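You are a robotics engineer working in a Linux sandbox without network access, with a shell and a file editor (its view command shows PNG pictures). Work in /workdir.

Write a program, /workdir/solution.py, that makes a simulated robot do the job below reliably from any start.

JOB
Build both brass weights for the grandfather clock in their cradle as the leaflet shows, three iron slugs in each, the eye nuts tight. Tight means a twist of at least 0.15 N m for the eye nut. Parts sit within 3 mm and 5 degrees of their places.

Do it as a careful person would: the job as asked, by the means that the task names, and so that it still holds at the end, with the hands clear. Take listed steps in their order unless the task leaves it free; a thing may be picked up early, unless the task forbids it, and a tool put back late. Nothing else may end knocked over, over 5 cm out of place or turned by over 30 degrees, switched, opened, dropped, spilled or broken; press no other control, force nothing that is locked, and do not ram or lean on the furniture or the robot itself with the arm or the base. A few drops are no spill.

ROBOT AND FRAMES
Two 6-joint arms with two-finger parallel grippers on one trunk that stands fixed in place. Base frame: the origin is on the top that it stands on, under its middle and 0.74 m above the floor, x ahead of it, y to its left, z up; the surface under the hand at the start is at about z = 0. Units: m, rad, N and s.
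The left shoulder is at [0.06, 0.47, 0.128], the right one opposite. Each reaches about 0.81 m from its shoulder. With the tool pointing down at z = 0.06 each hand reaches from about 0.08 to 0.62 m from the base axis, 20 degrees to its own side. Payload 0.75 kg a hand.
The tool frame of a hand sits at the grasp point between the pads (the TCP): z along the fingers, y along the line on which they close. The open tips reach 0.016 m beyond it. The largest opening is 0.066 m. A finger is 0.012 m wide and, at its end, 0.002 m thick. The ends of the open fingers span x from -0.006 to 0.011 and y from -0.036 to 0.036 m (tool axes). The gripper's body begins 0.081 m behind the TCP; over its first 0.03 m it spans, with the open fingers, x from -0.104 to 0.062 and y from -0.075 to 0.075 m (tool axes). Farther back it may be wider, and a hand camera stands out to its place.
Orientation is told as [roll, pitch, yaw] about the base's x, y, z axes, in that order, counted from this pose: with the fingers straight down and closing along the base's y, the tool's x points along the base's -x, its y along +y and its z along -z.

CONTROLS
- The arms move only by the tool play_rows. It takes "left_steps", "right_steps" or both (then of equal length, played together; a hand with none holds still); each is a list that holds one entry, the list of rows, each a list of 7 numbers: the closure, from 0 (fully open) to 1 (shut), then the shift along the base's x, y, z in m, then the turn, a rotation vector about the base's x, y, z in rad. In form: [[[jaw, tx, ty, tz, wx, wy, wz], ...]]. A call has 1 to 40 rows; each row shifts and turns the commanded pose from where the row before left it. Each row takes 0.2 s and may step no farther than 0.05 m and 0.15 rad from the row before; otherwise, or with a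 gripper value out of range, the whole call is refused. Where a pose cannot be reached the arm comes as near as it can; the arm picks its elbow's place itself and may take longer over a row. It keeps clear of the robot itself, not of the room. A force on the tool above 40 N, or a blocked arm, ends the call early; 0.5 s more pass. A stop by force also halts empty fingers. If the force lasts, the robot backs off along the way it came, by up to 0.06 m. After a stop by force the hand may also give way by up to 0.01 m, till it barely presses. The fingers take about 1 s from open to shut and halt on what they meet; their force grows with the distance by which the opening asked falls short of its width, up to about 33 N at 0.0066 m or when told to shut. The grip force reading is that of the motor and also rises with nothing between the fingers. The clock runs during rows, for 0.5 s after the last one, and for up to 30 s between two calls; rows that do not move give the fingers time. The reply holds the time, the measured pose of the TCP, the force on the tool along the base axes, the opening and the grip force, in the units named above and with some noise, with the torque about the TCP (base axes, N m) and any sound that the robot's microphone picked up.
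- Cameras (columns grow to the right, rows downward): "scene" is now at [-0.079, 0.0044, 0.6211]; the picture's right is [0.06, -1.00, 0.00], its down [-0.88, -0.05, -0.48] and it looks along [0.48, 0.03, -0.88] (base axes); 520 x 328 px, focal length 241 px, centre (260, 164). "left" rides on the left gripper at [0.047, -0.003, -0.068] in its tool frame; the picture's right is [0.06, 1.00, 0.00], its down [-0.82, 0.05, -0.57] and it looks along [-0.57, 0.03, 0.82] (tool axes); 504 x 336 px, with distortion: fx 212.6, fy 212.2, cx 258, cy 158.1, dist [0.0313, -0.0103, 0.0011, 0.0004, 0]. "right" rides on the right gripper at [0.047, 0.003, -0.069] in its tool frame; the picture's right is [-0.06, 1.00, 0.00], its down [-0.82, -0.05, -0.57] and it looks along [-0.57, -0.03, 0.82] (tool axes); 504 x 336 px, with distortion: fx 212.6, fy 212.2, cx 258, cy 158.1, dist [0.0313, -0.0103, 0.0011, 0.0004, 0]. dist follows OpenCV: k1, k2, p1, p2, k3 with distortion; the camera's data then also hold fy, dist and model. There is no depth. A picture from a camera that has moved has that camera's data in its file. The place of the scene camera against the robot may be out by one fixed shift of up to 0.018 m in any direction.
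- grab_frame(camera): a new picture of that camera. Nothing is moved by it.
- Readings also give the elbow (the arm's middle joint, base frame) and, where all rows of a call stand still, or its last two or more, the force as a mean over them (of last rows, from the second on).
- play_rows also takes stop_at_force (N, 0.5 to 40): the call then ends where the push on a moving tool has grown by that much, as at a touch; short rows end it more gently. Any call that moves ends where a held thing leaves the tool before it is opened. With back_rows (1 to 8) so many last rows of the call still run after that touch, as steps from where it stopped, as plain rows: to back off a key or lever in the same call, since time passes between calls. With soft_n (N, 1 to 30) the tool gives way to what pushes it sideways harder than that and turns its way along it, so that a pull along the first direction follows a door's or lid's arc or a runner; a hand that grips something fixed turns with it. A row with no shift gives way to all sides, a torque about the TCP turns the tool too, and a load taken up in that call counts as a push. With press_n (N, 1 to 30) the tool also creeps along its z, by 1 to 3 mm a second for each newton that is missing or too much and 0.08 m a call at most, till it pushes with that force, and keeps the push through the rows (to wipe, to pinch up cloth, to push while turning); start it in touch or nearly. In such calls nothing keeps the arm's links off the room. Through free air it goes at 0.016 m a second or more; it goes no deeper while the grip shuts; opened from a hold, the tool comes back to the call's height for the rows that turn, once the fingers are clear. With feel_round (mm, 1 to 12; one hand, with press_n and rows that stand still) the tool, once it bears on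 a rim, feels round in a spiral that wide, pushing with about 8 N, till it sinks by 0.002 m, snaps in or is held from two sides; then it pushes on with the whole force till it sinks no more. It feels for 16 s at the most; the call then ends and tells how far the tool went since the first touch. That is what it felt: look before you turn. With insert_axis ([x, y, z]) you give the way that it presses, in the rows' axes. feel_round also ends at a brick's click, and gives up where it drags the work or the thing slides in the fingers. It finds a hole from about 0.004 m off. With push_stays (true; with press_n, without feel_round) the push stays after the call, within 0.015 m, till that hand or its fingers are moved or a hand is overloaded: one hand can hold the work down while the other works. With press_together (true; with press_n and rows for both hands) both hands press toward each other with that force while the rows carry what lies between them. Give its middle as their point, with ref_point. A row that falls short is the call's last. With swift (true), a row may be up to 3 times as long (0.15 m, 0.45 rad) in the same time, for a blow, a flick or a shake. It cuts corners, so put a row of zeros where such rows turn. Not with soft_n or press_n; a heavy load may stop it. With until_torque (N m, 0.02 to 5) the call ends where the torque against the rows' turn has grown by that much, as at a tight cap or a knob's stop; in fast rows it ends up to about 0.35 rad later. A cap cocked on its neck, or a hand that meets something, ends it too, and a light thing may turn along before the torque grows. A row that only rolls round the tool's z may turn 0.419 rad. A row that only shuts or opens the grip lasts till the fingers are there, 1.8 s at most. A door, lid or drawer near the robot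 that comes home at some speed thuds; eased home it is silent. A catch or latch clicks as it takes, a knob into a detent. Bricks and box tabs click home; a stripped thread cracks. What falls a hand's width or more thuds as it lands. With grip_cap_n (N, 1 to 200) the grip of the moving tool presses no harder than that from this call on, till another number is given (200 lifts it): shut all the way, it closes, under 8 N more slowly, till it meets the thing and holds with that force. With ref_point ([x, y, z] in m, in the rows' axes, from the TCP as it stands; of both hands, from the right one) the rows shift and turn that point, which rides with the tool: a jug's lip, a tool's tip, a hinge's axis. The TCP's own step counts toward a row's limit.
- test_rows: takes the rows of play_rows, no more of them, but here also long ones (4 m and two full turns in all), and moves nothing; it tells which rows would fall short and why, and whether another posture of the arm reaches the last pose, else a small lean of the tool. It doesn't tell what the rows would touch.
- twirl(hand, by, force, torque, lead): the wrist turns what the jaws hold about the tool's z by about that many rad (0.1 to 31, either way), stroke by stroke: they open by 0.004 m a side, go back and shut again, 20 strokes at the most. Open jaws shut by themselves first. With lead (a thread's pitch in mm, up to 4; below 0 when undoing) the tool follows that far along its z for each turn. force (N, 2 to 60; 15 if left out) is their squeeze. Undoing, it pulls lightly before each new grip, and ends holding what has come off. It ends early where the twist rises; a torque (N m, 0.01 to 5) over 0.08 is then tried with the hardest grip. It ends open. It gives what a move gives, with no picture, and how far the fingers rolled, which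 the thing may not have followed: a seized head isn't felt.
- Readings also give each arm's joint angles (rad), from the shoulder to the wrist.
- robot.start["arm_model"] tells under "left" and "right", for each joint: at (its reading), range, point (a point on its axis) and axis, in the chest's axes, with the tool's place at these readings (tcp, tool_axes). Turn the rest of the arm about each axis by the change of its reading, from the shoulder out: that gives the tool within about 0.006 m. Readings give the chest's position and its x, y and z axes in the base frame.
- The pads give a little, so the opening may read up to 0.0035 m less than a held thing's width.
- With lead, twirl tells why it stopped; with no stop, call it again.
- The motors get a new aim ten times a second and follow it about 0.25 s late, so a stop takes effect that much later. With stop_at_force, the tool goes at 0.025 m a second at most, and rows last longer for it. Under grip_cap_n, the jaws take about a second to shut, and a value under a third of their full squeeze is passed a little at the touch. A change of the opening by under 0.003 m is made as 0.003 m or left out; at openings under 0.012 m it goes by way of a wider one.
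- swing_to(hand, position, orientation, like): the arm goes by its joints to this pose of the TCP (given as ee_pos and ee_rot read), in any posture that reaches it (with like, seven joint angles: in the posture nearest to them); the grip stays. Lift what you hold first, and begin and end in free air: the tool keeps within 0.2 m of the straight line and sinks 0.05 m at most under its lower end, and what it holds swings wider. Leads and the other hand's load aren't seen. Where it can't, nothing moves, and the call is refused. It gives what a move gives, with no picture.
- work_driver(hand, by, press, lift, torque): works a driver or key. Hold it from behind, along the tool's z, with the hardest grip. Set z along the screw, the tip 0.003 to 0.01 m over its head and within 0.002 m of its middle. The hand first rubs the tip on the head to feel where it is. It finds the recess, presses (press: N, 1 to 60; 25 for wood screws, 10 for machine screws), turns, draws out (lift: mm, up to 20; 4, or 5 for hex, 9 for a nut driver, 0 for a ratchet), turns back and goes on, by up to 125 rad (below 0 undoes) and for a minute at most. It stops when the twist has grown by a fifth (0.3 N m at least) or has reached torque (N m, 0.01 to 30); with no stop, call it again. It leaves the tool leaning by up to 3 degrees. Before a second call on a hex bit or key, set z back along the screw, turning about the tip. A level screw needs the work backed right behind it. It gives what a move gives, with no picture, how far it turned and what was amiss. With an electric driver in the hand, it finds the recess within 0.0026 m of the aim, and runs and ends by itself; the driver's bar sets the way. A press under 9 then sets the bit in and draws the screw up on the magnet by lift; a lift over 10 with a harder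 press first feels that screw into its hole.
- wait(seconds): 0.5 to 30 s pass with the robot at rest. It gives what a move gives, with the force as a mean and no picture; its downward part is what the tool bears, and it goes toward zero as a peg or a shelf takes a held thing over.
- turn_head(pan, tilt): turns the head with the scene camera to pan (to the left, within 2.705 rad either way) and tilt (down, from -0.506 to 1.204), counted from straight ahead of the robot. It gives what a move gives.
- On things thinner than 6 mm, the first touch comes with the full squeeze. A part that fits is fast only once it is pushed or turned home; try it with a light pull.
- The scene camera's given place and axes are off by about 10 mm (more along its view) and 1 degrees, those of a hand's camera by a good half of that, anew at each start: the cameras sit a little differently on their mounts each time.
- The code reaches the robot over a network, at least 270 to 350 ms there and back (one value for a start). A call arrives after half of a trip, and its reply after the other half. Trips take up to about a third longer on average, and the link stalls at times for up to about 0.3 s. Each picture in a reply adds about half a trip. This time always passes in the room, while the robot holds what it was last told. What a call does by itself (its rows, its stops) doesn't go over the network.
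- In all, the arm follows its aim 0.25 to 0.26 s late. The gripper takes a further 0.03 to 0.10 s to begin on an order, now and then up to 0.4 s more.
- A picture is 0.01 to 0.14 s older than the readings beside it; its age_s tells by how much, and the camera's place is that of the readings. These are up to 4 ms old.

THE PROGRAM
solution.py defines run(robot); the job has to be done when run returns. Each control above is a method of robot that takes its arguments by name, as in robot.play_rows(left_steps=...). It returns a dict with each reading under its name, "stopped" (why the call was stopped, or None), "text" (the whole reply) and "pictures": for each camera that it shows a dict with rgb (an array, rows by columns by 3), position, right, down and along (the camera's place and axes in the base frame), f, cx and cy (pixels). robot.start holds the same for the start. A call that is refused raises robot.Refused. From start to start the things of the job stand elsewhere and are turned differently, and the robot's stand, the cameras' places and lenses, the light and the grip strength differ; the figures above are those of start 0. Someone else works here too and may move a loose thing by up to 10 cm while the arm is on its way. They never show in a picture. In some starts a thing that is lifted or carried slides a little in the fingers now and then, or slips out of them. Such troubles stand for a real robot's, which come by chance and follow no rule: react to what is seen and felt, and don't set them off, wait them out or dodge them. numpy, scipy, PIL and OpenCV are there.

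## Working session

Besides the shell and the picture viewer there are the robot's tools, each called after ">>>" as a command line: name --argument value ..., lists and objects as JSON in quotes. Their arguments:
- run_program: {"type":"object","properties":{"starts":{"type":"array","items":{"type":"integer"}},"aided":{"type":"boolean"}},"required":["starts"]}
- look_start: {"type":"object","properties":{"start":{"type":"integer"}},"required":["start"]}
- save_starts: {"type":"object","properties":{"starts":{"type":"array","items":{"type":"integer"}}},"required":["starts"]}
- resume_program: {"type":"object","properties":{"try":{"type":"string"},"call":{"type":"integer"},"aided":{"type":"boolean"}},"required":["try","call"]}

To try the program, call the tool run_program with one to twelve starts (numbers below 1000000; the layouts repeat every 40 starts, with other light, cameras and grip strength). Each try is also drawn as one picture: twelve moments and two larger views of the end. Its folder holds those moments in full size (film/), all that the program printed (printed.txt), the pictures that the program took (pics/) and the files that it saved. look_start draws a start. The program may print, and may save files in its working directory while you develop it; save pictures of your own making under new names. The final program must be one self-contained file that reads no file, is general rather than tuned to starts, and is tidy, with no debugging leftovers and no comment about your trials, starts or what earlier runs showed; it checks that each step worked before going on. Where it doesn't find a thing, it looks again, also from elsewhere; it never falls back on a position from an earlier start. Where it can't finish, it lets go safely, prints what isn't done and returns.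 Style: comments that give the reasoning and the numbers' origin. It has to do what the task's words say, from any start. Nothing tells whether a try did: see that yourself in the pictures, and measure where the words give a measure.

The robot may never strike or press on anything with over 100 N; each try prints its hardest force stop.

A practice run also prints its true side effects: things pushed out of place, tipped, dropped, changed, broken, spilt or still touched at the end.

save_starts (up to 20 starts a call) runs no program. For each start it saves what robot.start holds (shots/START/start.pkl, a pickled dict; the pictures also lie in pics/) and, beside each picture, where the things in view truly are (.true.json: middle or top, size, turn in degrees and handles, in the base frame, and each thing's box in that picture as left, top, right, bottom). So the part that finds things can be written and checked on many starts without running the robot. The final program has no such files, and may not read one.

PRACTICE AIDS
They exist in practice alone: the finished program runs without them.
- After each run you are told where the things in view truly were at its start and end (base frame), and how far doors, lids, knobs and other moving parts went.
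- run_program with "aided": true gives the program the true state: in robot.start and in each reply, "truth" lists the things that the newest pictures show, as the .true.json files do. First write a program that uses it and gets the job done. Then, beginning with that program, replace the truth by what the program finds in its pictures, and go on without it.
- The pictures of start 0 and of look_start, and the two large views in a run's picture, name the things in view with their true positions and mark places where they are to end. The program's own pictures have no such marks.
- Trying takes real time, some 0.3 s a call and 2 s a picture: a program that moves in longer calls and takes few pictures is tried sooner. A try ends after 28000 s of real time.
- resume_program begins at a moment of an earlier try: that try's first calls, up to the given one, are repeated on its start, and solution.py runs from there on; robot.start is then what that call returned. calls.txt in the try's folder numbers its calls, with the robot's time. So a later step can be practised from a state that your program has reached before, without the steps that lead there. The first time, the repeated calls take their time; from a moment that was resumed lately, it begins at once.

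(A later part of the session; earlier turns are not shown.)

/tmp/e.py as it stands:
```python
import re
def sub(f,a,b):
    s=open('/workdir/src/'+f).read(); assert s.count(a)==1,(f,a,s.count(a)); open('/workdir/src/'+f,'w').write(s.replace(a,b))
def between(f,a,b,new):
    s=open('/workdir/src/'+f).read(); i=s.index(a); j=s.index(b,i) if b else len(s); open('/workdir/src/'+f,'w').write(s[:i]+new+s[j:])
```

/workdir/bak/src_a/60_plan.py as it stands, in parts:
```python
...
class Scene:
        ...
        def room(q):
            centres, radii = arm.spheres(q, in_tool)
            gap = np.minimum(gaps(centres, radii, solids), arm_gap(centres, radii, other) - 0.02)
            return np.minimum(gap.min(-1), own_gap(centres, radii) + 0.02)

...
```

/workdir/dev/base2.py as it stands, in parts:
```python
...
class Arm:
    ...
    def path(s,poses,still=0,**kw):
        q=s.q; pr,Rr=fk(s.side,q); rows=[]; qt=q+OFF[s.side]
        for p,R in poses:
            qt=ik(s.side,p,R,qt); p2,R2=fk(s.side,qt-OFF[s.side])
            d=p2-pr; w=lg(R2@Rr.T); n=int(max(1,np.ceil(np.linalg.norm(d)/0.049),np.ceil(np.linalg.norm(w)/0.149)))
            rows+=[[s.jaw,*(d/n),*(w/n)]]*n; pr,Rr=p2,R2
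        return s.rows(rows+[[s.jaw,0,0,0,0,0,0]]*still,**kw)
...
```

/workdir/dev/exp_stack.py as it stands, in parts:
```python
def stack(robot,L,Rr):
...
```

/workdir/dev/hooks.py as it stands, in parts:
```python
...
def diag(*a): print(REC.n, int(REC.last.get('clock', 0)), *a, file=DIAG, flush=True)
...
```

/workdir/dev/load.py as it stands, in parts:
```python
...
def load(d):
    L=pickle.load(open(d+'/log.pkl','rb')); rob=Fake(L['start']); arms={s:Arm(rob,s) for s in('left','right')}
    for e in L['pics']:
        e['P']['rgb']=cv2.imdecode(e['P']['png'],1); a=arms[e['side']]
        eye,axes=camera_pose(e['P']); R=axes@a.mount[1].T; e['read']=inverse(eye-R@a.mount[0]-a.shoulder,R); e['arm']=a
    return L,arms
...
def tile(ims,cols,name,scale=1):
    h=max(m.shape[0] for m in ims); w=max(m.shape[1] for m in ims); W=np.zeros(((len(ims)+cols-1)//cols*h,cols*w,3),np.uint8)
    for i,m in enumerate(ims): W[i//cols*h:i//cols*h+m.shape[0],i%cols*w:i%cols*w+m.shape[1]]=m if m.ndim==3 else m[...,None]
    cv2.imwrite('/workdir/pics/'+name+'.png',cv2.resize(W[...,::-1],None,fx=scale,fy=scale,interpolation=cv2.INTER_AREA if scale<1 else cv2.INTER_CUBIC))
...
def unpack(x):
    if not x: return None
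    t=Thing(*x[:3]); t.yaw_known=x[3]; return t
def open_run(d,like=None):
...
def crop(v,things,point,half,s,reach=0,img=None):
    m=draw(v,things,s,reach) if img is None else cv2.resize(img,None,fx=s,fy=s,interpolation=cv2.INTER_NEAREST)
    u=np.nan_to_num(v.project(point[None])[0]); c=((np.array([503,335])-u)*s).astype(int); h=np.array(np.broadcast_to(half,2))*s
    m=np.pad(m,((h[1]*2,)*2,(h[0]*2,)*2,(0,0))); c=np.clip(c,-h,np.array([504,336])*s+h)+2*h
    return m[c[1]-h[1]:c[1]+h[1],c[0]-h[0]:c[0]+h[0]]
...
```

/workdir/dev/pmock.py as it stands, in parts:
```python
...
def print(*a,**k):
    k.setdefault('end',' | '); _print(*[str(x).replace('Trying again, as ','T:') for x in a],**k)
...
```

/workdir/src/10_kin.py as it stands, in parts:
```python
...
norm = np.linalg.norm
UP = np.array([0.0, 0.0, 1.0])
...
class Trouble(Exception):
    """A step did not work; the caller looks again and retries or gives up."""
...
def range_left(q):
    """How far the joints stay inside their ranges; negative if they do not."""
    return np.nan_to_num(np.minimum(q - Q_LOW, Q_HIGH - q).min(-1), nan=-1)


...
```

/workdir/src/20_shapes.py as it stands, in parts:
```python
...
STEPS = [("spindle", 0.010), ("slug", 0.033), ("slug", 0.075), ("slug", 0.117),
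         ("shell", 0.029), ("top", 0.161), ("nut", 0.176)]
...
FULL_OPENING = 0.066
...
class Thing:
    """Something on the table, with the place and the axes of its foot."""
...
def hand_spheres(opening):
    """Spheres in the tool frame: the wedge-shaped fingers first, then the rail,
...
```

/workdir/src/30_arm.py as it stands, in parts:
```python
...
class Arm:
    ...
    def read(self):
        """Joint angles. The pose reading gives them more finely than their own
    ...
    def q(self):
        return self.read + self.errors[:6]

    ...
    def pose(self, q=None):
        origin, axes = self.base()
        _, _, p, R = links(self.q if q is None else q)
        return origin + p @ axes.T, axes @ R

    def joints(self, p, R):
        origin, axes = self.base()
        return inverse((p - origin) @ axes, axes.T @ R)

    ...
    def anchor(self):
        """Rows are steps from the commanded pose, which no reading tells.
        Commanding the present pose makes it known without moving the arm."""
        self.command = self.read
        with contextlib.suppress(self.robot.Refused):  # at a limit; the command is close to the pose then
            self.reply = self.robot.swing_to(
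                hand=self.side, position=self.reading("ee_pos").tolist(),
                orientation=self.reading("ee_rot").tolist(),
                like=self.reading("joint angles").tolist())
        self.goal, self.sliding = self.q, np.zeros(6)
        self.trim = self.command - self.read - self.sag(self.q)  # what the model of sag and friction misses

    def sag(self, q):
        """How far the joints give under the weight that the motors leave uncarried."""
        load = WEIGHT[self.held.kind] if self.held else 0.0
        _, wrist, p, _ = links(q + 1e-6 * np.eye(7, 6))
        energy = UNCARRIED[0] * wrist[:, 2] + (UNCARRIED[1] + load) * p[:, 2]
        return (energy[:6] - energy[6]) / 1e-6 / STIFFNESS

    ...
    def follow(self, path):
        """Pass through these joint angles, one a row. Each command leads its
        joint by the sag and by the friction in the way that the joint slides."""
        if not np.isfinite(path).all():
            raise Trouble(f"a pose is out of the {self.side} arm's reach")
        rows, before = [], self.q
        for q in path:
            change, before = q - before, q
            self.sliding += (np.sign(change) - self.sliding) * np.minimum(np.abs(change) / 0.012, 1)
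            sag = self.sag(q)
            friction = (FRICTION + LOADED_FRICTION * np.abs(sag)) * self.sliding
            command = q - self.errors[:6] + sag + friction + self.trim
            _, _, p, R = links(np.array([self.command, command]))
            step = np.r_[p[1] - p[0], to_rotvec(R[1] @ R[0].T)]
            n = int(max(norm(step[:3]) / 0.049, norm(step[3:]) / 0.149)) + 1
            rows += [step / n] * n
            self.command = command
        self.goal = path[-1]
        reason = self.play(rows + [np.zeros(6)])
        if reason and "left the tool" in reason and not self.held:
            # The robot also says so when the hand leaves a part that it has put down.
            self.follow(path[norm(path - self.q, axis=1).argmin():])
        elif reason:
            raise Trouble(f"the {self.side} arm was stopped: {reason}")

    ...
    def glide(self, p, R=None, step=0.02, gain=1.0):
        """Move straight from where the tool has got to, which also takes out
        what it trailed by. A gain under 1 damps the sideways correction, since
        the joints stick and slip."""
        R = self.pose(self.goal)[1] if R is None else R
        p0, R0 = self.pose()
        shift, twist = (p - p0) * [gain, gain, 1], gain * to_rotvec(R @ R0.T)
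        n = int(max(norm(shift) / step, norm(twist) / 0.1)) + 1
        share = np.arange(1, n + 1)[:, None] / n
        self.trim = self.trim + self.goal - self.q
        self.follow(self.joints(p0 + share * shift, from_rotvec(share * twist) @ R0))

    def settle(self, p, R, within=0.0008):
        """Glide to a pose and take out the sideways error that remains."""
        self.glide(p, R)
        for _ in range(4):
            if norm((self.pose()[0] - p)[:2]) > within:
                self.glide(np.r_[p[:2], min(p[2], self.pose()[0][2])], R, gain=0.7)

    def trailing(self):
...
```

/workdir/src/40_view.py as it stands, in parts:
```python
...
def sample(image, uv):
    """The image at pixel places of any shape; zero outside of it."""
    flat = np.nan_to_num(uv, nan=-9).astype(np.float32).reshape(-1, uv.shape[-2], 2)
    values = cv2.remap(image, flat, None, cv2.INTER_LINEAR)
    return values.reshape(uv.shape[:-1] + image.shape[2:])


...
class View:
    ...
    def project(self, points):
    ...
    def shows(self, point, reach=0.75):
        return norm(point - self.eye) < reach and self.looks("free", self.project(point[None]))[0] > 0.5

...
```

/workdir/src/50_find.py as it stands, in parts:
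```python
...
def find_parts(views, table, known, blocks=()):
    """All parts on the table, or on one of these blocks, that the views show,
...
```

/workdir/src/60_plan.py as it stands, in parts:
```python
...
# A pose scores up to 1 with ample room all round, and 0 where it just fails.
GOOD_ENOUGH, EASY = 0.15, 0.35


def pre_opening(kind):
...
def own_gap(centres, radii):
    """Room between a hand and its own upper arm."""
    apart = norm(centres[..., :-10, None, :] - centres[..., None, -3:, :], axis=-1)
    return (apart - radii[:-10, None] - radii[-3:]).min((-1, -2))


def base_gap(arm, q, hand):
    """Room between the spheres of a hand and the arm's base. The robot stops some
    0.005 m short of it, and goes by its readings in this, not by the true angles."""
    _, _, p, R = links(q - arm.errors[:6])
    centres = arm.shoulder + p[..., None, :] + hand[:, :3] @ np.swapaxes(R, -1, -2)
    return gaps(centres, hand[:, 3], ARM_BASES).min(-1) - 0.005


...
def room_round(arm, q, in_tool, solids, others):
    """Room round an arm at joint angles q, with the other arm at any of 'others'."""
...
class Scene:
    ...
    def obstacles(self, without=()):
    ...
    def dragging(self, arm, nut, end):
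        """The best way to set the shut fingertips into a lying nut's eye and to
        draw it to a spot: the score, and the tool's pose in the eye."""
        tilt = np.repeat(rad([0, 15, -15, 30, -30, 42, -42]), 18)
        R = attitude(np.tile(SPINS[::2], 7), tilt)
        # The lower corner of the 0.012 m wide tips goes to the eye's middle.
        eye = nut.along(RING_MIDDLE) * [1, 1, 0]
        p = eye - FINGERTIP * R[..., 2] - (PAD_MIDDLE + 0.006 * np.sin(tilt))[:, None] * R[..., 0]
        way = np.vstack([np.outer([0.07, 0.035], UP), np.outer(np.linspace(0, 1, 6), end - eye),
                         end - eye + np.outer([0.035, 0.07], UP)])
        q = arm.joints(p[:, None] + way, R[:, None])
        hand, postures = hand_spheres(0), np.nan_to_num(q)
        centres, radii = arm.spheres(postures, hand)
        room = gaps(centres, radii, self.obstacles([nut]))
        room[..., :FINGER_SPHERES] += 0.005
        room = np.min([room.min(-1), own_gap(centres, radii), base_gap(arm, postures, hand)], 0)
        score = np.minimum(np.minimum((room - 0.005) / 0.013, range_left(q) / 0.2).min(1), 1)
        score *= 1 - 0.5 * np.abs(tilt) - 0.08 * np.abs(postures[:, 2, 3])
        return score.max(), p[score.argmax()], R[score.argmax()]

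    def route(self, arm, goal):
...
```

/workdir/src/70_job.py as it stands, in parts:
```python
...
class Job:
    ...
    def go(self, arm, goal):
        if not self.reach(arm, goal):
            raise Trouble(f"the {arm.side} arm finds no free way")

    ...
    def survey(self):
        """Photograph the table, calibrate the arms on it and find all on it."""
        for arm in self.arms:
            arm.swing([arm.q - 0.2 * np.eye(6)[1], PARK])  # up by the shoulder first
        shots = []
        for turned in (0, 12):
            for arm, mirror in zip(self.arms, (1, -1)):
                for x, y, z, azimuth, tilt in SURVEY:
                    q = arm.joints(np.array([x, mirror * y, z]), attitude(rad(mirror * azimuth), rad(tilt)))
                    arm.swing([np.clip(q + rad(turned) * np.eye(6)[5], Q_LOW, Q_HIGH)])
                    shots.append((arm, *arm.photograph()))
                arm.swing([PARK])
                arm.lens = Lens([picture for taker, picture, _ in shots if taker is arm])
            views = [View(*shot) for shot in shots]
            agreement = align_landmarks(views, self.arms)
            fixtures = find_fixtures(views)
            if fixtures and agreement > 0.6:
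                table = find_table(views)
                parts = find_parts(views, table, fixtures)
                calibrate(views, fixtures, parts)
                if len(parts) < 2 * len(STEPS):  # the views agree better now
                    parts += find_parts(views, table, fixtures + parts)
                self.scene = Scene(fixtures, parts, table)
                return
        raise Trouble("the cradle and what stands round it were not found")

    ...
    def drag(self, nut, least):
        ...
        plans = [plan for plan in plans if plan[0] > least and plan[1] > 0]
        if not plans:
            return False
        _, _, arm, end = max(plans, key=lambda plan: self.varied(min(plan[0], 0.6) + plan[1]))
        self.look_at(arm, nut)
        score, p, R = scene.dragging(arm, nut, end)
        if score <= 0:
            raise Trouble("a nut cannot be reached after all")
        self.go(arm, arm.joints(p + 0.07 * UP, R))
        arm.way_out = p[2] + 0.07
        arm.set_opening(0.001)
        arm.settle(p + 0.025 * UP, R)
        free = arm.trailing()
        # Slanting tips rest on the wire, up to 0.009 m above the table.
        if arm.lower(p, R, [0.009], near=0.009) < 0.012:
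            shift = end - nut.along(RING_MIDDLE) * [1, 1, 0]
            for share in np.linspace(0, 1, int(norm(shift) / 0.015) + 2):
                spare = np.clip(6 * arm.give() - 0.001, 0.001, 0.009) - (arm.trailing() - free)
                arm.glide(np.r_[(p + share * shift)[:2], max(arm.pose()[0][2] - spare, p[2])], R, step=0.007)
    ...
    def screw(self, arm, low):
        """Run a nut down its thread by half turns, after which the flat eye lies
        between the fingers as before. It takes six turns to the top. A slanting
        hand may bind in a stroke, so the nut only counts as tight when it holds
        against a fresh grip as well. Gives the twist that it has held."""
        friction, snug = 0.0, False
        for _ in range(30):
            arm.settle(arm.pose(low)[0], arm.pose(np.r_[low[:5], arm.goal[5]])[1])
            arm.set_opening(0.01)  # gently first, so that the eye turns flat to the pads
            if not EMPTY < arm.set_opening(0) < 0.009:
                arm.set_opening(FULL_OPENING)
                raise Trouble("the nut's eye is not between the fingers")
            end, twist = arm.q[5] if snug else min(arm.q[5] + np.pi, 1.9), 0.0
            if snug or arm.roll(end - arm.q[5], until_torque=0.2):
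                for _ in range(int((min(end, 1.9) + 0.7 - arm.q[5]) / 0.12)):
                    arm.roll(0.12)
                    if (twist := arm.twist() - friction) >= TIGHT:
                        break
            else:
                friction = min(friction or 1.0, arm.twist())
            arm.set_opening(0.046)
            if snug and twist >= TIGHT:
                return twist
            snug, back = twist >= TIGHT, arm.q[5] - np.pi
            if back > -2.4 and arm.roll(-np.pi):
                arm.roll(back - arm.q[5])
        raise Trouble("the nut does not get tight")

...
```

View /workdir/pics/dbg.png

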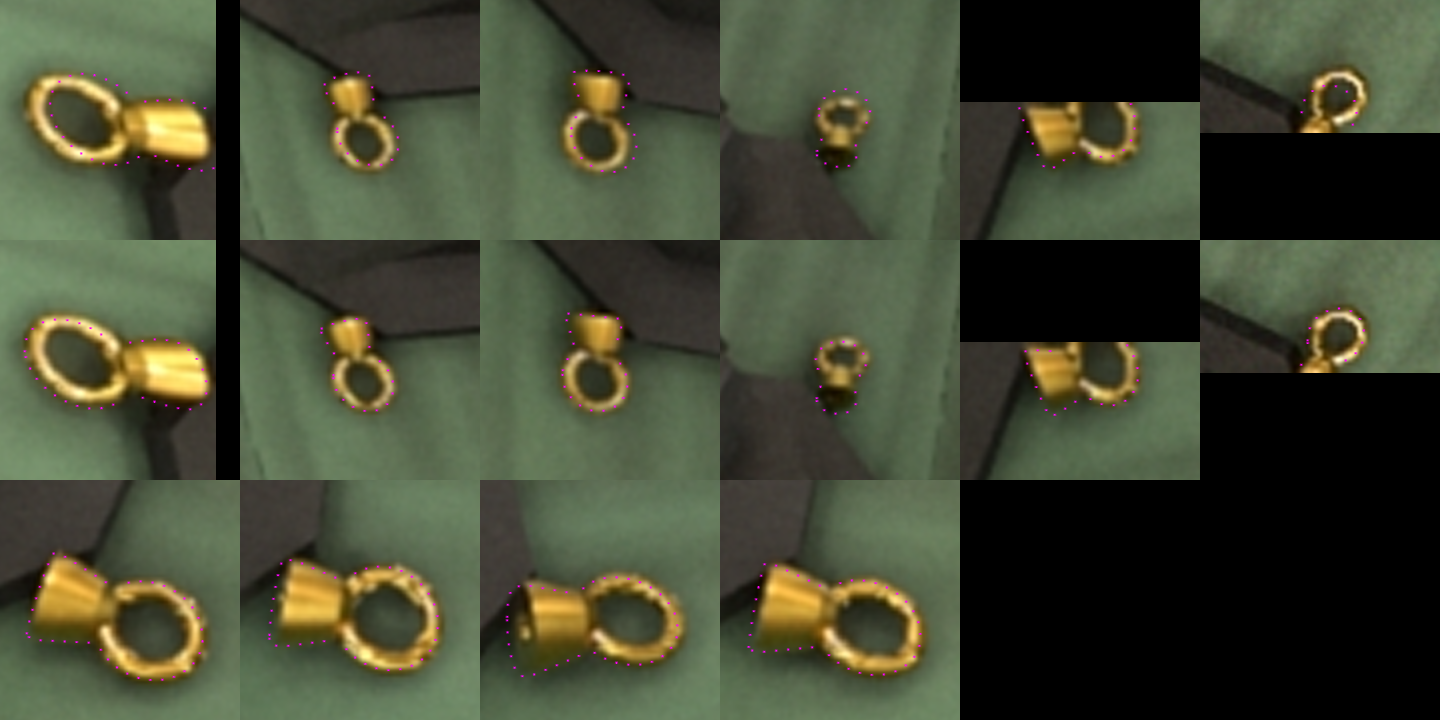

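```bash
cd /workdir; cat dev/ev_screw.py; OMP_NUM_THREADS=1 python dev/ev_screw.py 039_start44:780:822 039_start66:640:656 | cut -c1-200; awk '$1>=615 && $1<=662' runs/039_start66/diag.txt | cut -c1-300;  awk '$1>=670 && $1<=800' runs/039_start44/diag.txt | cut -c1-200
```

```text
exec(open('dev/load.py').read())
for a in sys.argv[1:]:
    d,lo,hi=a.split(':'); L=open_run(d); print('==',d)
    for n,side,cmd,goal,q,held,jaw,op,ft in L['moves']:
        if int(lo)<=n<=int(hi):
            A=L['arms'][side]; p,R=A.pose(q); g=A.pose(goal)[0]
            print(n,'jaw %.0f op %.1f'%((1-jaw)*66,op*1000),'q6 %.2f'%q[5],'p',(p*1000).round(1),'goal z %.1f cmd z %.1f'%(g[2]*1000,A.pose(cmd+A.errors[:6])[0][2]*1000),'tilt %.1f'%np.degrees(np.arccos(-R[2,2])),'yaw %.0f'%np.degrees(bearing(R[:,1])),'F',ft[:3].round(0),'T %.2f'%(ft[3:]@R[:,2]))
== 039_start44
780 jaw 0 op 4.2 q6 1.88 p [384.3 -26.6 222.2] goal z 221.4 cmd z 232.8 tilt 8.0 yaw 36 F [-4. -7.  0.] T -0.12
781 jaw 46 op 46.0 q6 1.88 p [384.1 -26.7 222.1] goal z 221.4 cmd z 232.8 tilt 7.9 yaw 36 F [-2. -2. -1.] T 0.01
782 jaw 46 op 46.0 q6 -1.25 p [384.2 -26.3 222.6] goal z 221.4 cmd z 232.8 tilt 8.1 yaw -145 F [-5. -7. -4.] T 0.07
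783 jaw 46 op 46.0 q6 -1.25 p [384.2 -26.7 215.5] goal z 221.4 cmd z 235.7 tilt 7.5 yaw -145 F [ 9. 12.  4.] T -0.04
784 jaw 10 op 9.9 q6 -1.25 p [383.5 -27.1 216. ] goal z 221.4 cmd z 235.7 tilt 7.4 yaw -145 F [ 1.  0. -2.] T -0.01
785 jaw 0 op 4.6 q6 -1.25 p [383.6 -27.2 216.2] goal z 221.4 cmd z 235.7 tilt 7.4 yaw -145 F [ 8. 10.  4.] T -0.02
786 jaw 0 op 2.7 q6 1.88 p [385.1 -29.7 215.4] goal z 221.4 cmd z 235.7 tilt 7.2 yaw 36 F [0. 1. 0.] T -0.08
787 jaw 46 op 46.4 q6 1.89 p [383.6 -28.1 216.5] goal z 221.4 cmd z 235.7 tilt 7.3 yaw 36 F [ 1. -0. -2.] T -0.03
788 jaw 46 op 46.4 q6 -1.24 p [384.8 -27.6 218.9] goal z 221.4 cmd z 235.7 tilt 7.9 yaw -145 F [4. 6. 3.] T 0.08
789 jaw 46 op 46.4 q6 -1.25 p [384.2 -27.7 220.7] goal z 221.4 cmd z 240.1 tilt 7.9 yaw -145 F [-1. -3. -4.] T 0.06
790 jaw 10 op 10.3 q6 -1.25 p [383.7 -27.3 221.3] goal z 221.4 cmd z 240.1 tilt 7.9 yaw -145 F [2. 2. 0.] T 0.04
791 jaw 0 op 4.2 q6 -1.25 p [383.1 -27.9 222.5] goal z 221.4 cmd z 240.1 tilt 7.9 yaw -145 F [-5. -7. -4.] T 0.10
793 jaw 0 op 4.2 q6 -0.19 p [383.4 -27.1 222.7] goal z 222.7 cmd z 222.7 tilt 8.2 yaw 155 F [-1.  1.  8.] T 0.01
794 jaw 0 op 4.2 q6 -0.08 p [383.8 -27.  222.6] goal z 222.7 cmd z 222.7 tilt 8.1 yaw 149 F [ 3.  2. 10.] T -0.36
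795 jaw 46 op 46.0 q6 -0.09 p [384.6 -26.4 222.7] goal z 222.7 cmd z 222.7 tilt 8.4 yaw 149 F [4. 4. 3.] T -0.02
796 jaw 46 op 46.0 q6 -0.05 p [382.6 -27.  212. ] goal z 221.4 cmd z 220.5 tilt 6.4 yaw 147 F [-5. -6. -2.] T -0.10
797 jaw 46 op 46.0 q6 -0.06 p [383.9 -26.7 205.1] goal z 212.0 cmd z 225.7 tilt 6.9 yaw 147 F [ 8. 12.  5.] T 0.03
798 jaw 10 op 14.8 q6 -0.06 p [383.7 -26.7 205.3] goal z 212.0 cmd z 225.7 tilt 6.9 yaw 147 F [6. 8. 1.] T 0.01
799 jaw 0 op 14.8 q6 -0.06 p [383.6 -26.8 205.3] goal z 212.0 cmd z 225.7 tilt 6.9 yaw 147 F [6. 8. 1.] T 0.02
800 jaw 66 op 66.1 q6 -0.06 p [383.6 -27.8 204.1] goal z 212.0 cmd z 225.7 tilt 6.6 yaw 147 F [-3. -4. -2.] T -0.00
801 jaw 66 op 66.1 q6 -0.06 p [377.9 -35.5 256.4] goal z 260.5 cmd z 278.5 tilt 11.8 yaw 147 F [ 0.  0. -4.] T 0.01
802 jaw 66 op 66.1 q6 -0.01 p [ 221.9 -467.1  308.7] goal z 308.8 cmd z 310.7 tilt 7.9 yaw 90 F [1. 1. 3.] T -0.06
803 jaw 66 op 66.1 q6 0.45 p [357.2  54.  268.3] goal z 272.1 cmd z 281.6 tilt 39.6 yaw 21 F [-4.  5. -3.] T -0.02
805 jaw 66 op 66.1 q6 -1.49 p [284.  -25.2 245.4] goal z 247.8 cmd z 256.8 tilt 54.8 yaw 90 F [-1.  4. -1.] T 0.06
807 jaw 66 op 66.1 q6 -0.02 p [217.9 465.6 305.6] goal z 305.7 cmd z 307.6 tilt 8.5 yaw 90 F [ 2. -2.  3.] T -0.09
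808 jaw 66 op 66.1 q6 -0.16 p [381.  -34.8 256.4] goal z 260.9 cmd z 269.0 tilt 11.8 yaw 153 F [-4. -7. -2.] T 0.07
809 jaw 66 op 66.1 q6 -0.16 p [383.9 -27.8 219.8] goal z 221.4 cmd z 229.6 tilt 7.6 yaw 153 F [ -7. -10.  -5.] T 0.01
810 jaw 66 op 66.1 q6 -0.16 p [383.7 -25.9 222.1] goal z 221.4 cmd z 232.6 tilt 8.1 yaw 153 F [-4. -6. -3.] T 0.02
811 jaw 66 op 66.1 q6 -0.16 p [383.8 -26.  215.2] goal z 221.4 cmd z 232.7 tilt 7.6 yaw 153 F [ 7. 10.  4.] T 0.08
812 jaw 66 op 66.1 q6 -0.16 p [383.6 -26.8 217.1] goal z 215.2 cmd z 238.5 tilt 7.7 yaw 153 F [ 8. 11.  4.] T 0.09
813 jaw 10 op 9.5 q6 -0.17 p [382.9 -27.4 218.4] goal z 215.2 cmd z 238.5 tilt 8.1 yaw 154 F [5. 6. 2.] T 0.11
814 jaw 0 op 3.8 q6 -0.17 p [383.1 -27.4 218. ] goal z 215.2 cmd z 238.5 tilt 8.3 yaw 153 F [ 8. 11.  3.] T -0.03
816 jaw 0 op 3.8 q6 0.08 p [382.8 -26.8 218.2] goal z 218.2 cmd z 218.3 tilt 8.2 yaw 140 F [-1. -1.  8.] T 0.20
817 jaw 0 op 3.8 q6 0.18 p [383.5 -27.  218.2] goal z 218.2 cmd z 218.3 tilt 8.3 yaw 134 F [ 2.  2. 10.] T -0.16
818 jaw 0 op 3.8 q6 0.30 p [383.4 -26.8 218.1] goal z 218.2 cmd z 218.3 tilt 8.4 yaw 127 F [ 4.  5. 12.] T -0.40
819 jaw 46 op 46.4 q6 0.30 p [384. -26. 218.] goal z 218.2 cmd z 218.3 tilt 8.7 yaw 127 F [5. 6. 4.] T -0.01
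820 jaw 46 op 46.4 q6 0.33 p [381.6 -28.  207.6] goal z 221.4 cmd z 217.3 tilt 6.0 yaw 125 F [-7. -9. -5.] T -0.08
821 jaw 46 op 46.4 q6 0.33 p [383.5 -26.  205.5] goal z 207.6 cmd z 226.1 tilt 7.0 yaw 125 F [ 8. 12.  4.] T 0.07
822 jaw 46 op 46.4 q6 0.32 p [384.1 -26.7 206. ] goal z 205.5 cmd z 226.2 tilt 7.8 yaw 126 F [ 8. 11.  4.] T 0.10
== 039_start66
640 jaw 66 op 65.7 q6 1.74 p [323.3  17.9 250.2] goal z 251.0 cmd z 276.6 tilt 76.6 yaw 90 F [ 1.  4. -2.] T 0.06
643 jaw 66 op 65.7 q6 0.02 p [ 218.  -466.   304.7] goal z 309.7 cmd z 311.6 tilt 8.9 yaw 90 F [1. 2. 3.] T 0.07
644 jaw 66 op 65.9 q6 -2.57 p [327.7  21.8 258.1] goal z 261.1 cmd z 268.6 tilt 8.1 yaw 179 F [-6.  9. -6.] T 0.07
645 jaw 66 op 65.9 q6 -2.58 p [333.   14.9 219. ] goal z 221.4 cmd z 229.2 tilt 3.7 yaw 179 F [-5.  8. -4.] T 0.01
646 jaw 66 op 65.9 q6 -2.58 p [332.7  15.2 217.8] goal z 221.4 cmd z 238.8 tilt 3.6 yaw 179 F [  7. -12.   4.] T -0.06
647 jaw 10 op 10.3 q6 -2.58 p [332.2  16.1 218. ] goal z 221.4 cmd z 238.8 tilt 3.4 yaw 179 F [ 2. -3. -1.] T -0.01
648 jaw 0 op 3.8 q6 -2.58 p [330.9  15.8 218.1] goal z 221.4 cmd z 238.8 tilt 3.7 yaw 179 F [-1.  0. -1.] T -0.06
649 jaw 0 op 2.3 q6 0.56 p [331.   16.2 221.6] goal z 221.4 cmd z 238.8 tilt 4.1 yaw -1 F [-1. -1.  2.] T -0.06
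650 jaw 46 op 45.8 q6 0.56 p [331.6  15.7 221.4] goal z 221.4 cmd z 238.8 tilt 4.3 yaw -1 F [ 4. -7.  3.] T 0.05
651 jaw 46 op 45.8 q6 0.56 p [331.6  15.4 221.8] goal z 221.4 cmd z 232.8 tilt 3.9 yaw -1 F [-6.  8. -4.] T -0.04
652 jaw 10 op 9.7 q6 0.57 p [331.6  14.9 221.6] goal z 221.4 cmd z 232.8 tilt 4.0 yaw -1 F [-2.  3. -1.] T -0.09
653 jaw 0 op 0.0 q6 0.57 p [332.7  14.2 221.5] goal z 221.4 cmd z 232.8 tilt 4.1 yaw -1 F [ 3. -5.  4.] T -0.06
654 jaw 66 op 65.5 q6 0.56 p [332.3  14.2 220.7] goal z 221.4 cmd z 232.8 tilt 3.9 yaw -1 F [-3.  5. -3.] T -0.01
655 jaw 66 op 65.5 q6 0.56 p [328.8  21.  257.1] goal z 261.0 cmd z 277.8 tilt 8.0 yaw -1 F [ 4. -7.  0.] T 0.04
656 jaw 66 op 65.5 q6 -0.01 p [217.  468.5 304.3] goal z 304.9 cmd z 306.8 tilt 8.5 yaw 90 F [ 2. -1.  3.] T -0.00
620 1250    lower right give 0.74 left -0.4 err [0.1, -1.5, -0.4] calls 5 23.8:0.3,0.0/1 11.2:1.3,-0.5/-0 5.2:0.3,-0.6/-0 1.9:0.2,-1.2/-1 -0.4:0.1,-1.5/-1
622 1253 PUT_ON right 0
628 1271    measure nut [329.3, 19.3, 233.3] share 0.84 pics [128, 129, 130] err [2.5, -4.8, -0.2] tilt 3.3/1 yaw -0.7/89.0
628 1271    in hand moved [1.8, -0.2, 0.1] [0.1 3.2 0.7] refs [[0.0, 0.2, -0.0], [1.5, 0.3, -0.3]]
637 1285    lower right give 2.55 left 0.2 err [-2.0, -0.2, 0.2] calls 4 9.0:-1.3,0.6/1 6.7:-1.4,-0.1/1 4.5:-1.7,1.1/1 0.2:-2.0,-0.2/-0
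637 1285    release nut finger tilt 77 open 0.0197 q [ 1.43  0.57  1.37 -1.39  1.36  1.89]
642 1290    find_seated nut [330.7, 15.9, 182.2] sup 73 0.91 pics [131, 132] err [0.7, -5.2, -0.3] tilt 0.2/0 yaw -1.4/87.0
642 1290 CHECKPOINT [7, 6]
642 1290 TIGHTEN 0
649 1311    roll 3.14 q6 0.56 twist 0.06 open 0.0023 [-1.2, 0.7, 0.2]
650 1312 TEXT heard: thud
654 1319 TROUBLE the nut's eye is not between the fingers
654 1319 RECOVER
655 1320 CHECKPOINT [7, 6]
655 1320 TIGHTEN 0
660 1334    find_seated nut [332.6, 16.5, 179.1] sup -2 -0.06 pics [133, 134] err [-117.5, 124.5, 193.6] tilt 0.1/103 yaw 56.3/-154.0
660 1334 TROUBLE a nut is no longer on its rod
660 1334 RECOVER
660 1334 SEARCH
660 1334 EXAMINE 0
670 1336    measure nut [380.8, -26.6, 242.0] share 0.90 pics [129, 130, 131] err [2.8, 4.0, -0.6] tilt 3.3/2 yaw 5.4/96.0
670 1336    in hand moved [-1.2, 0.1, -3.8] [ 4.5  3.  -2.9] refs [[0.3, -0.0, 0.0], [-0.6, 0.7, 0.4]]
680 1353    lower right give 2.48 left -0.2 err [0.4, -0.5, -0.2] calls 5 8.8:0.5,-0.8/1 4.7:0.6,-0.4/-1 2.9:0.8,-0.4/-0 1.6:0.1,-0.5/1 -0.2:0.4,-0.5/1
680 1353    release nut finger tilt 71 open 0.0198 q [ 1.3   0.49  1.47 -1.34  1.28 -1.22]
685 1358    find_seated nut [383.7, -26.8, 181.9] sup 36 0.72 pics [132, 133] err [3.8, 3.2, -0.6] tilt 0.4/0 yaw 177.2/88.0
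685 1358 CHECKPOINT [7, 6]
685 1358 TIGHTEN 0
696 1383    roll 2.48 q6 1.89 twist 0.08 open 0.0049 [-0.9, 0.8, 1.0]
698 1387    roll -3.14 q6 -1.24 twist 0.05 open 0.0460 [-0.9, 0.8, 6.2]
705 1398    roll 3.14 q6 1.89 twist 0.06 open 0.0046 [-0.3, -2.1, -4.0]
707 1403    roll -3.14 q6 -1.24 twist 0.03 open 0.0460 [1.3, -1.2, -1.1]
711 1410    roll 3.14 q6 1.88 twist 0.11 open 0.0034 [1.6, 0.2, -0.2]
713 1415    roll -3.14 q6 -1.24 twist 0.06 open 0.0456 [0.9, 0.5, -4.4]
720 1426    roll 3.14 q6 1.90 twist 0.10 open 0.0038 [0.7, 0.4, 1.0]
722 1430    roll -3.14 q6 -1.24 twist 0.06 open 0.0464 [-0.4, 1.1, -1.1]
730 1444    roll 3.14 q6 1.89 twist 0.16 open 0.0023 [4.1, -5.9, -1.5]
732 1448    roll -3.14 q6 -1.24 twist 0.07 open 0.0460 [2.7, -4.0, 0.7]
740 1461    roll 3.14 q6 1.90 twist 0.03 open 0.0046 [-0.9, -2.5, -1.0]
742 1466    roll -3.14 q6 -1.23 twist 0.07 open 0.0460 [0.6, -0.1, 1.6]
747 1475    roll 3.14 q6 1.88 twist 0.14 open 0.0034 [1.4, 0.3, -2.1]
749 1480    roll -3.14 q6 -1.25 twist 0.05 open 0.0464 [1.6, 1.3, -2.6]
756 1490    roll 3.14 q6 1.90 twist 0.12 open 0.0042 [-0.2, 0.1, 3.5]
758 1495    roll -3.14 q6 -1.23 twist 0.08 open 0.0460 [-1.0, 1.3, 0.4]
765 1507    roll 3.14 q6 1.89 twist 0.12 open 0.0038 [0.9, -0.7, -0.7]
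767 1511    roll -3.14 q6 -1.24 twist 0.09 open 0.0464 [0.6, -0.2, 0.8]
774 1522    roll 3.14 q6 1.89 twist 0.11 open 0.0034 [-1.5, -2.0, 0.4]
776 1527    roll -3.14 q6 -1.24 twist 0.08 open 0.0464 [-1.9, -0.8, 2.3]
780 1534    roll 3.14 q6 1.88 twist 0.12 open 0.0042 [0.5, 0.4, 0.8]
782 1539    roll -3.14 q6 -1.25 twist 0.07 open 0.0460 [0.4, 0.7, 1.2]
786 1547    roll 3.14 q6 1.88 twist 0.08 open 0.0027 [1.2, -2.6, -6.0]
788 1551    roll -3.14 q6 -1.24 twist 0.08 open 0.0464 [0.9, -0.5, -2.4]
792 1558 STOP stopped in row 4 (right hand): the torque grew by the amount asked; the commanded pose is now the measured one
793 1559    roll 3.14 q6 -0.19 twist 0.01 open 0.0042 [0.0, 0.0, 0.0]
794 1560    roll 0.12 q6 -0.08 twist 0.36 open 0.0042 [0.4, 0.0, -0.1]
800 1570 TROUBLE the nut's eye is not between the fingers
800 1570 RECOVER
```

```bash
cd /workdir; cat > dev/ev_anchor.py <<'EOF'
exec(open('dev/load.py').read())
for d in sys.argv[1:]:
    L=open_run(d); M=L['moves']
    txt=open(d+'/diag.txt').read().split('\n')
    stops=[(int(l.split()[0]),l.split('):')[-1][:18] if 'STOP' in l else 'reach') for l in txt if ' STOP ' in l or 'out of reach, app' in l]
    for n0,why in stops:
        first=[m for m in M if m[0]==n0+1]
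        if not first: continue
        side=first[0][1]; A=L['arms'][side]
        prev=[m for m in M if m[0]<n0 and m[1]==side][-3:]
        nxt=[m for m in M if m[0]>n0 and m[1]==side][:8]
        def off(m):
            A.held=m[5] and Thing(m[5],np.zeros(3)); z=lambda q:A.pose(q)[0][2]
            return '%.0f'%(1000*(z(m[4])-z(m[2]+A.errors[:6]-A.sag(m[4]))))
        def moved(a,b): return '*' if np.abs(a[2]-b[2])[:5].max()>1e-6 else ''
        m=first[0]; A.held=None
        print(d[5:],n0,why,'sag %.0f'%(1000*(A.pose(m[4])[0][2]-A.pose(m[4]-A.sag(m[4]))[0][2])),'|',*[off(m) for m in prev],'|',off(nxt[0]),*[moved(a,b)+off(b) for a,b in zip(nxt,nxt[1:])])
EOF
OMP_NUM_THREADS=1 python dev/ev_anchor.py runs/036_start5* runs/036_start6[1-4] runs/039_*
```

```text
036_start52 733  the torque grew b sag 10 | 3 2 2 | 10 9 9 8 *8 6 5 4
036_start52 738  the held thing le sag 10 | 9 9 8 | 8 6 5 4 4 4 3 3
036_start52 776  the torque grew b sag 10 | -6 -5 -5 | 10 10 3 *-9 *-6 *-2 *1 *4
036_start52 937  the torque grew b sag 11 | 2 3 3 | 12 11 11 *8 8 7 2 2
036_start52 941  the held thing le sag 11 | 12 11 11 | 8 8 7 2 2 2 2 3
036_start52 970  the torque grew b sag 11 | 2 2 2 | 11 11 4 *-10 -6 -6 *10 10
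036_start52 977  the held thing le sag 11 | -10 -6 -6 | 10 10 10 10 10 3 *-0 *3
036_start52 999  the torque grew b sag 11 | -2 -1 -1 | 11 11 6 *-8 -7 -7 -7 -8
036_start54 490 reach sag 2 | 1 3 4 | 6 *6 *10 *7 *-0 *2 *3 *11
036_start54 844  the torque grew b sag 9 | 7 6 6 | 9 9 8 8 2 *-8 *-4 -4
036_start54 998  the torque grew b sag 12 | -7 -7 -7 | 12 12 10 -3 *-14 *1 *2 *2
036_start55 741  the torque grew b sag 11 | -7 -7 -6 | 11 11 11 -1 *-9 -7 -6 *9
036_start55 749  the held thing le sag 11 | -9 -7 -6 | 9 9 9 9 9 9 *5 4
036_start55 773  the torque grew b sag 11 | 2 2 2 | 11 11 11 *-2 *-6 *-6 -6 -6
036_start55 796  the torque grew b sag 11 | -7 -7 -7 | 11 11 11 *-4 *-6 *-7 -7 -6
036_start55 965  the torque grew b sag 12 | -3 -3 -2 | 12 12 5 2 *-0 *3 *2 *1
036_start56 319  the held thing le sag 5 | 2 1 -2 | 8 2 *-5 *-5 *-1 *-0 *2 *1
036_start56 870  the torque grew b sag 12 | -7 -5 -4 | 11 11 -0 -2 *-13 -8 -7 -6
036_start56 892  the torque grew b sag 12 | -7 -8 -8 | 11 11 11 7 *-7 *-6 *-7 *-7
036_start56 1035  the torque grew b sag 8 | -5 -4 -4 | 8 8 5 3 *-8 *-4 -4 -4
036_start61 768  the torque grew b sag 11 | -7 -7 -7 | 11 11 11 -1 -1 *-10 *-4 -5
036_start61 924  the torque grew b sag 10 | 2 2 3 | 10 10 10 5 3 *-6 *0 -0
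036_start62 399  the held thing le sag 12 | 3 2 -8 | 20 4 *2 *2 *3 *-8 *-8 *-8
036_start62 657  the held thing le sag 8 | 4 4 -11 | 5 3 *-3 *0 *1 *-3 *-2 -2
036_start62 812  the torque grew b sag 11 | 1 1 1 | 11 11 6 3 *-11 -6 -1 -1
036_start62 834  the torque grew b sag 11 | 1 1 1 | 11 11 3 *-11 *-5 -3 -3 -3
036_start62 982  the torque grew b sag 13 | 6 6 6 | 12 12 3 *-11 *5 *4 2 2
036_start63 435  the held thing le sag 11 | 4 3 3 | 9 4 *5 *2 *2 *-5 *-5 *1
036_start63 782  the torque grew b sag 12 | -8 -8 -8 | 12 12 12 13 1 *-0 0 0
036_start63 940  the torque grew b sag 11 | 2 1 1 | 11 11 4 1 *-9 *-5 -5 -5
036_start64 351 reach sag 2 | 4 2 3 | 13 *8 *8 *6 *12 *7 *10 *11
036_start64 352 reach sag 2 | 2 3 6 | 8 *8 *6 *12 *7 *10 *11 *18
036_start64 750  the torque grew b sag 12 | -6 -8 -7 | 11 11 3 2 *-12 -11 -9 -9
036_start64 901  the torque grew b sag 10 | 9 11 11 | 10 10 10 2 *-6 *-2 -5 -5
039_start44 356  the held thing le sag 7 | 3 3 3 | 13 4 *-8 *-8 *-6 *-1 *-0 *6
039_start44 415  the held thing le sag 3 | 1 1 1 | 5 1 *-3 *-3 *1 *2 *2 *2
039_start44 641  the held thing le sag 4 | 4 2 2 | 3 2 *-4 *-3 *-1 *-3 *2 *2
039_start44 792  the torque grew b sag 12 | -7 -6 -5 | 12 12 13 *4 *-8 -8 -8 -9
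039_start44 815  the torque grew b sag 12 | -9 -8 -8 | 12 12 12 12 *3 *-8 *-8 -4
039_start44 959  the torque grew b sag 11 | -1 -0 0 | 11 11 11 5 1 *-8 -7 -6
039_start65 155 reach sag 12 | 32 32 31 | 7 6 *-11 *-11 -9 *2 *2 2
039_start65 436  the held thing le sag 8 | 2 2 -7 | 13 4 *-4 *-1 *2 *-3 *-2 *2
039_start65 821  the torque grew b sag 12 | 3 3 3 | 12 12 12 12 *-6 -4 -2 -2
039_start65 852  the held thing le sag 4 | -0 -1 -4 | 3 1 *-5 *0 *1 *-4 *3 *2
039_start65 991  the torque grew b sag 11 | -5 -4 -3 | 11 11 6 *-4 *-7 -7 -7 -7
039_start66 216  the held thing le sag 6 | 3 2 2 | 10 3 *-5 *-6 *0 *-2 *-2 *3
039_start66 238  the held thing le sag 8 | 2 2 -9 | 13 4 *-4 *4 *-4 *0 *1 *7
039_start66 834  the torque grew b sag 12 | -8 -2 -2 | 12 12 2 *-4 -4 -4 -4 -4
039_start66 1017  the torque grew b sag 9 | -0 -0 -0 | 9 9 5 3 *-6 *-2 *-4 *-4
039_start70 748  the torque grew b sag 9 | 0 0 0 | 9 9 5 *-2 *-4 -4 -4 -4
039_start70 926  the torque grew b sag 11 | -5 -5 -5 | 11 11 6 5 *-7 *-6 *-5 *-5
039_start71 545  the held thing le sag 9 | 3 3 2 | 9 4 *-9 *-10 *-1 *1 *-6 *5
039_start71 766  the torque grew b sag 11 | -7 -6 -6 | 11 11 11 4 2 *-13 -11 -11
039_start71 901  the torque grew b sag 8 | -2 -2 -2 | 8 8 4 2 *-5 *-4 -4 -4
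039_start75 445 reach sag 2 | 7 -1 0 | 2 *-2 *1 *2 *-2 *2 *1 *-3
039_start75 450 reach sag 2 | 2 -2 1 | 2 *-2 *2 *1 *-3 *-2 *1 1
039_start75 451  the arm was block sag 2 | 2 -2 1 | -2 *2 *1 *-3 *-2 *1 1 *1
039_start75 455 reach sag 2 | 2 -2 2 | 1 *-3 *-2 *1 1 *1 *1 *1
039_start75 783  the torque grew b sag 12 | 5 3 3 | 12 12 12 2 *-8 -8 -8 -8
039_start75 812  the held thing le sag 11 | 1 0 -11 | 8 6 *2 *0 *2 *1
039_start75 949  the torque grew b sag 9 | -3 -3 -3 | 9 9 9 *6 *2 *-2 -3 -3
039_start78 634  the held thing le sag 2 | 4 3 3 | 3 2 *-3 *3 *-1 *2 *-1 *3
039_start78 845  the torque grew b sag 9 | 1 1 1 | 9 9 9 3 *-5 *-3 *-3 *-3
039_start78 1004  the torque grew b sag 12 | -7 -7 -7 | 12 12 12 12 *3 *-8 *-7 -3
```

```bash
cd /workdir; cat > /tmp/t.py <<'EOF'
exec(open('dev/load.py').read())
rows=[];dr=[]
for d in sorted(glob.glob('runs/03[569]_*')):
    L=open_run(d); M=L['moves']
    for a,b,c in zip(M,M[1:],M[2:]):
        if a[1]==b[1] and a[6]==1 and b[6]==1 and not a[5] and abs(b[4][5]-a[4][5])>2 and b[0]==a[0]+1:
            A=L['arms'][a[1]]; A.held=None
            o=lambda m:m[4]-(m[2]+A.errors[:6]-A.sag(m[4]))
            z=lambda q:A.pose(q)[0]
            rows.append(np.r_[o(a),o(b),A.sag(a[4])]); dr.append(np.r_[z(a[4])-z(a[4]-o(a)),z(b[4])-z(a[4])])
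R=np.array(rows)*1000; D=np.array(dr)*1000; print(len(R))
print('before',np.percentile(R[:,:6],[2,15,50,85,98],axis=0).round(1),sep='\n'); print('after',np.percentile(R[:,6:12],[2,15,50,85,98],axis=0).round(1),sep='\n'); print('sag',R[:,12:].mean(0))
for lo,hi in ((-15,-7),(-7,-5),(-5,-3),(-3,-1),(-1,1),(1,3),(3,5),(5,15)):
    k=(D[:,2]>lo)&(D[:,2]<=hi); print(lo,hi,k.sum(),'dz',np.percentile(D[k,5],[5,50,95]).round(1),'lat',np.percentile(norm(D[k,3:5],axis=1),[50,95]).round(1))
for j in range(5): print(j,np.polyfit(R[:,j],R[:,6+j]-R[:,j],1).round(2),np.std(R[:,6+j]-R[:,j]).round(1))
EOF
OMP_NUM_THREADS=1 python /tmp/t.py
```

```text
568
before
[[ -8.9 -21.6 -43.3  -8.4 -18.2 -10.9]
 [ -4.6  -8.  -24.6  -3.1  -6.1  -5.6]
 [ -0.6   3.9  -0.9   0.3   1.5  -0. ]
 [  3.8  16.4  15.3   3.9  13.5   5. ]
 [  9.1  29.8  32.9   7.6  34.8  11.4]]
after
[[  -7.8  -14.9 -137.   -11.3  -16.1  -15.5]
 [  -4.8   -5.   -25.4   -5.5   -5.8  -11. ]
 [  -0.1    5.5    0.5   -1.5    2.9   -7.1]
 [   4.    16.9   17.4    2.6   18.6   -2.2]
 [   7.8   56.1   33.     7.6  105.1    3.8]]
sag [  0.     -17.7067  -6.7628   0.0045  -0.2217   0.    ]
-15 -7 76 dz [-1.2 -0.4  1.1] lat [2.1 5.7]
-7 -5 76 dz [-1.2 -0.4  0.1] lat [1.6 4.7]
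-5 -3 79 dz [-0.9 -0.4 -0. ] lat [1.7 4.2]
-3 -1 70 dz [-1.4 -0.5  0. ] lat [1.3 3.3]
-1 1 98 dz [-1.4 -0.5 -0.2] lat [1.5 3.8]
1 3 90 dz [-1.6 -0.6 -0.2] lat [1.4 5. ]
3 5 37 dz [-1.6 -0.6  0.3] lat [1.3 2.5]
5 15 39 dz [-1.2 -0.4 -0.1] lat [1.4 3.2]
0 [-0.4  -0.08] 3.6
1 [-0.56  4.9 ] 14.9
2 [-0.09 -3.  ] 27.3
3 [-1.43 -1.42] 6.8
4 [-0.29  5.18] 21.5
```

```bash
cd /workdir; cat > /tmp/p.py <<'EOF'
exec(open('/tmp/e.py').read())
sub('30_arm.py','''        self.goal, self.sliding = self.q, np.zeros(6)
        self.trim = self.command - self.read - self.sag(self.q)  # what the model of sag and friction misses
''','''        self.goal, self.sliding = self.q, np.zeros(6)
        self.trim = np.zeros(6)  # what the model of sag and friction misses
        self.steady = False  # the arm now sinks by its sag, but takes its time about it
''')
sub('30_arm.py','''        self.goal = path[-1]
        reason''','''        self.goal, self.steady = path[-1], True
        reason''')
sub('30_arm.py','''        self.trim = self.trim + self.goal - self.q
        self.follow(self.joints(p0''','''        self.trim = self.trim + (self.goal - self.q) * self.steady
        self.follow(self.joints(p0''')
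sub('30_arm.py','''np.r_[p[:2], min(p[2], self.pose()[0][2])], R, gain=0.7)
''','''np.r_[p[:2], np.clip(self.pose()[0][2], p[2] - 0.003, p[2])], R, gain=0.7)

    def lean(self):
        """Friction holds the tool anywhere within 0.006 m of where the springy
        joints draw it, and gives way when the wrist rolls. Make them draw it down."""
        drawn = self.pose(self.command + self.errors[:6] - self.sag(self.q))[0]
        if (upward := drawn[2] - self.pose()[0][2] + 0.001) > 0.002:
            self.trim = self.trim + self.goal - self.q + upward / norm((drawn - self.shoulder)[:2]) * np.eye(6)[1]
            self.follow(self.q[None])
''')
sub('70_job.py','''                raise Trouble("the nut's eye is not between the fingers")
''','''                raise Trouble("the nut's eye is not between the fingers")
            arm.lean()  # or a nut that has not yet caught its thread is lifted off
''')
sub('70_job.py','''                if len(parts) < 2 * len(STEPS):  # the views agree better now
                    parts += find_parts(views, table, fixtures + parts)
''','''                # The views agree better now, so all that does not simply stand is found anew.
                parts = [part for part in parts if part.R[2, 2] > 0.9999 and part.kind != "nut"]
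                parts += find_parts(views, table, fixtures + parts)
''')
sub('60_plan.py','''        way = np.vstack([np.outer([0.07, 0.035], UP), np.outer(np.linspace(0, 1, 6), end - eye),
                         end - eye + np.outer([0.035, 0.07], UP)])
''','''        rises = np.outer([1, 0.65, 0.3], DRAG_RISE * UP)
        way = np.vstack([rises, np.outer(np.linspace(0, 1, 6), end - eye), end - eye + rises[::-1]])
''')
sub('60_plan.py','''        room = np.min([room.min(-1), own_gap(centres, radii), base_gap(arm, postures, hand)], 0)
        score = np.minimum(np.minimum((room - 0.005) / 0.013, range_left(q) / 0.2).min(1), 1)
        score *= 1 - 0.5 * np.abs(tilt) - 0.08 * np.abs(postures[:, 2, 3])
''','''        room = np.min([room.min(-1), own_gap(centres, radii), base_gap(arm, postures, hand)], 0)
        room[:, [0, -1]] = room_round(arm, postures[:, [0, -1]], hand_spheres(FULL_OPENING), self.obstacles(), [])
        score = np.minimum(np.minimum((room - 0.005) / 0.013, range_left(q) / 0.2).min(1), 1)
        score *= 1 - 0.5 * np.abs(tilt) - 0.08 * np.abs(postures[:, 3, 3])
''')
sub('60_plan.py','''GOOD_ENOUGH, EASY = 0.15, 0.35
''','''GOOD_ENOUGH, EASY = 0.15, 0.35
DRAG_RISE = 0.1  # where the fingers shut and open for dragging: above the foot of an arm's base
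''')
sub('70_job.py','''        self.go(arm, arm.joints(p + 0.07 * UP, R))
        arm.way_out = p[2] + 0.07
''','''        self.go(arm, arm.joints(p + DRAG_RISE * UP, R))
        arm.way_out = p[2] + DRAG_RISE
''')
EOF
python /tmp/p.py; cat > /tmp/t.py <<'EOF'
exec(open('dev/load.py').read())
L=open_run('039_start65'); C=L['checks'][min(L['checks'])]; b=unpack(C['fix'][1])
V=[L['view'](n) for n in range(82)]
V=sorted([v for v in V if v.shows(b.middle)],key=lambda v:norm(v.eye-b.middle))
ims=[]
for v in V[:6]:
    g=b.p+np.stack(np.meshgrid(np.arange(-.06,.06,.0004),np.arange(-.11,.11,.0004),[0.018],indexing='ij'),-1)[:,:,0]@b.R.T
    ims.append(sample(v.rgb,v.project(g)).astype(np.uint8))
ims+=[crop(v,[b],b.middle,(135,75),2) for v in V[:3]]
tile(ims,3,'dbg')
EOF
OMP_NUM_THREADS=1 python /tmp/t.py
```

```text
(no output)
```

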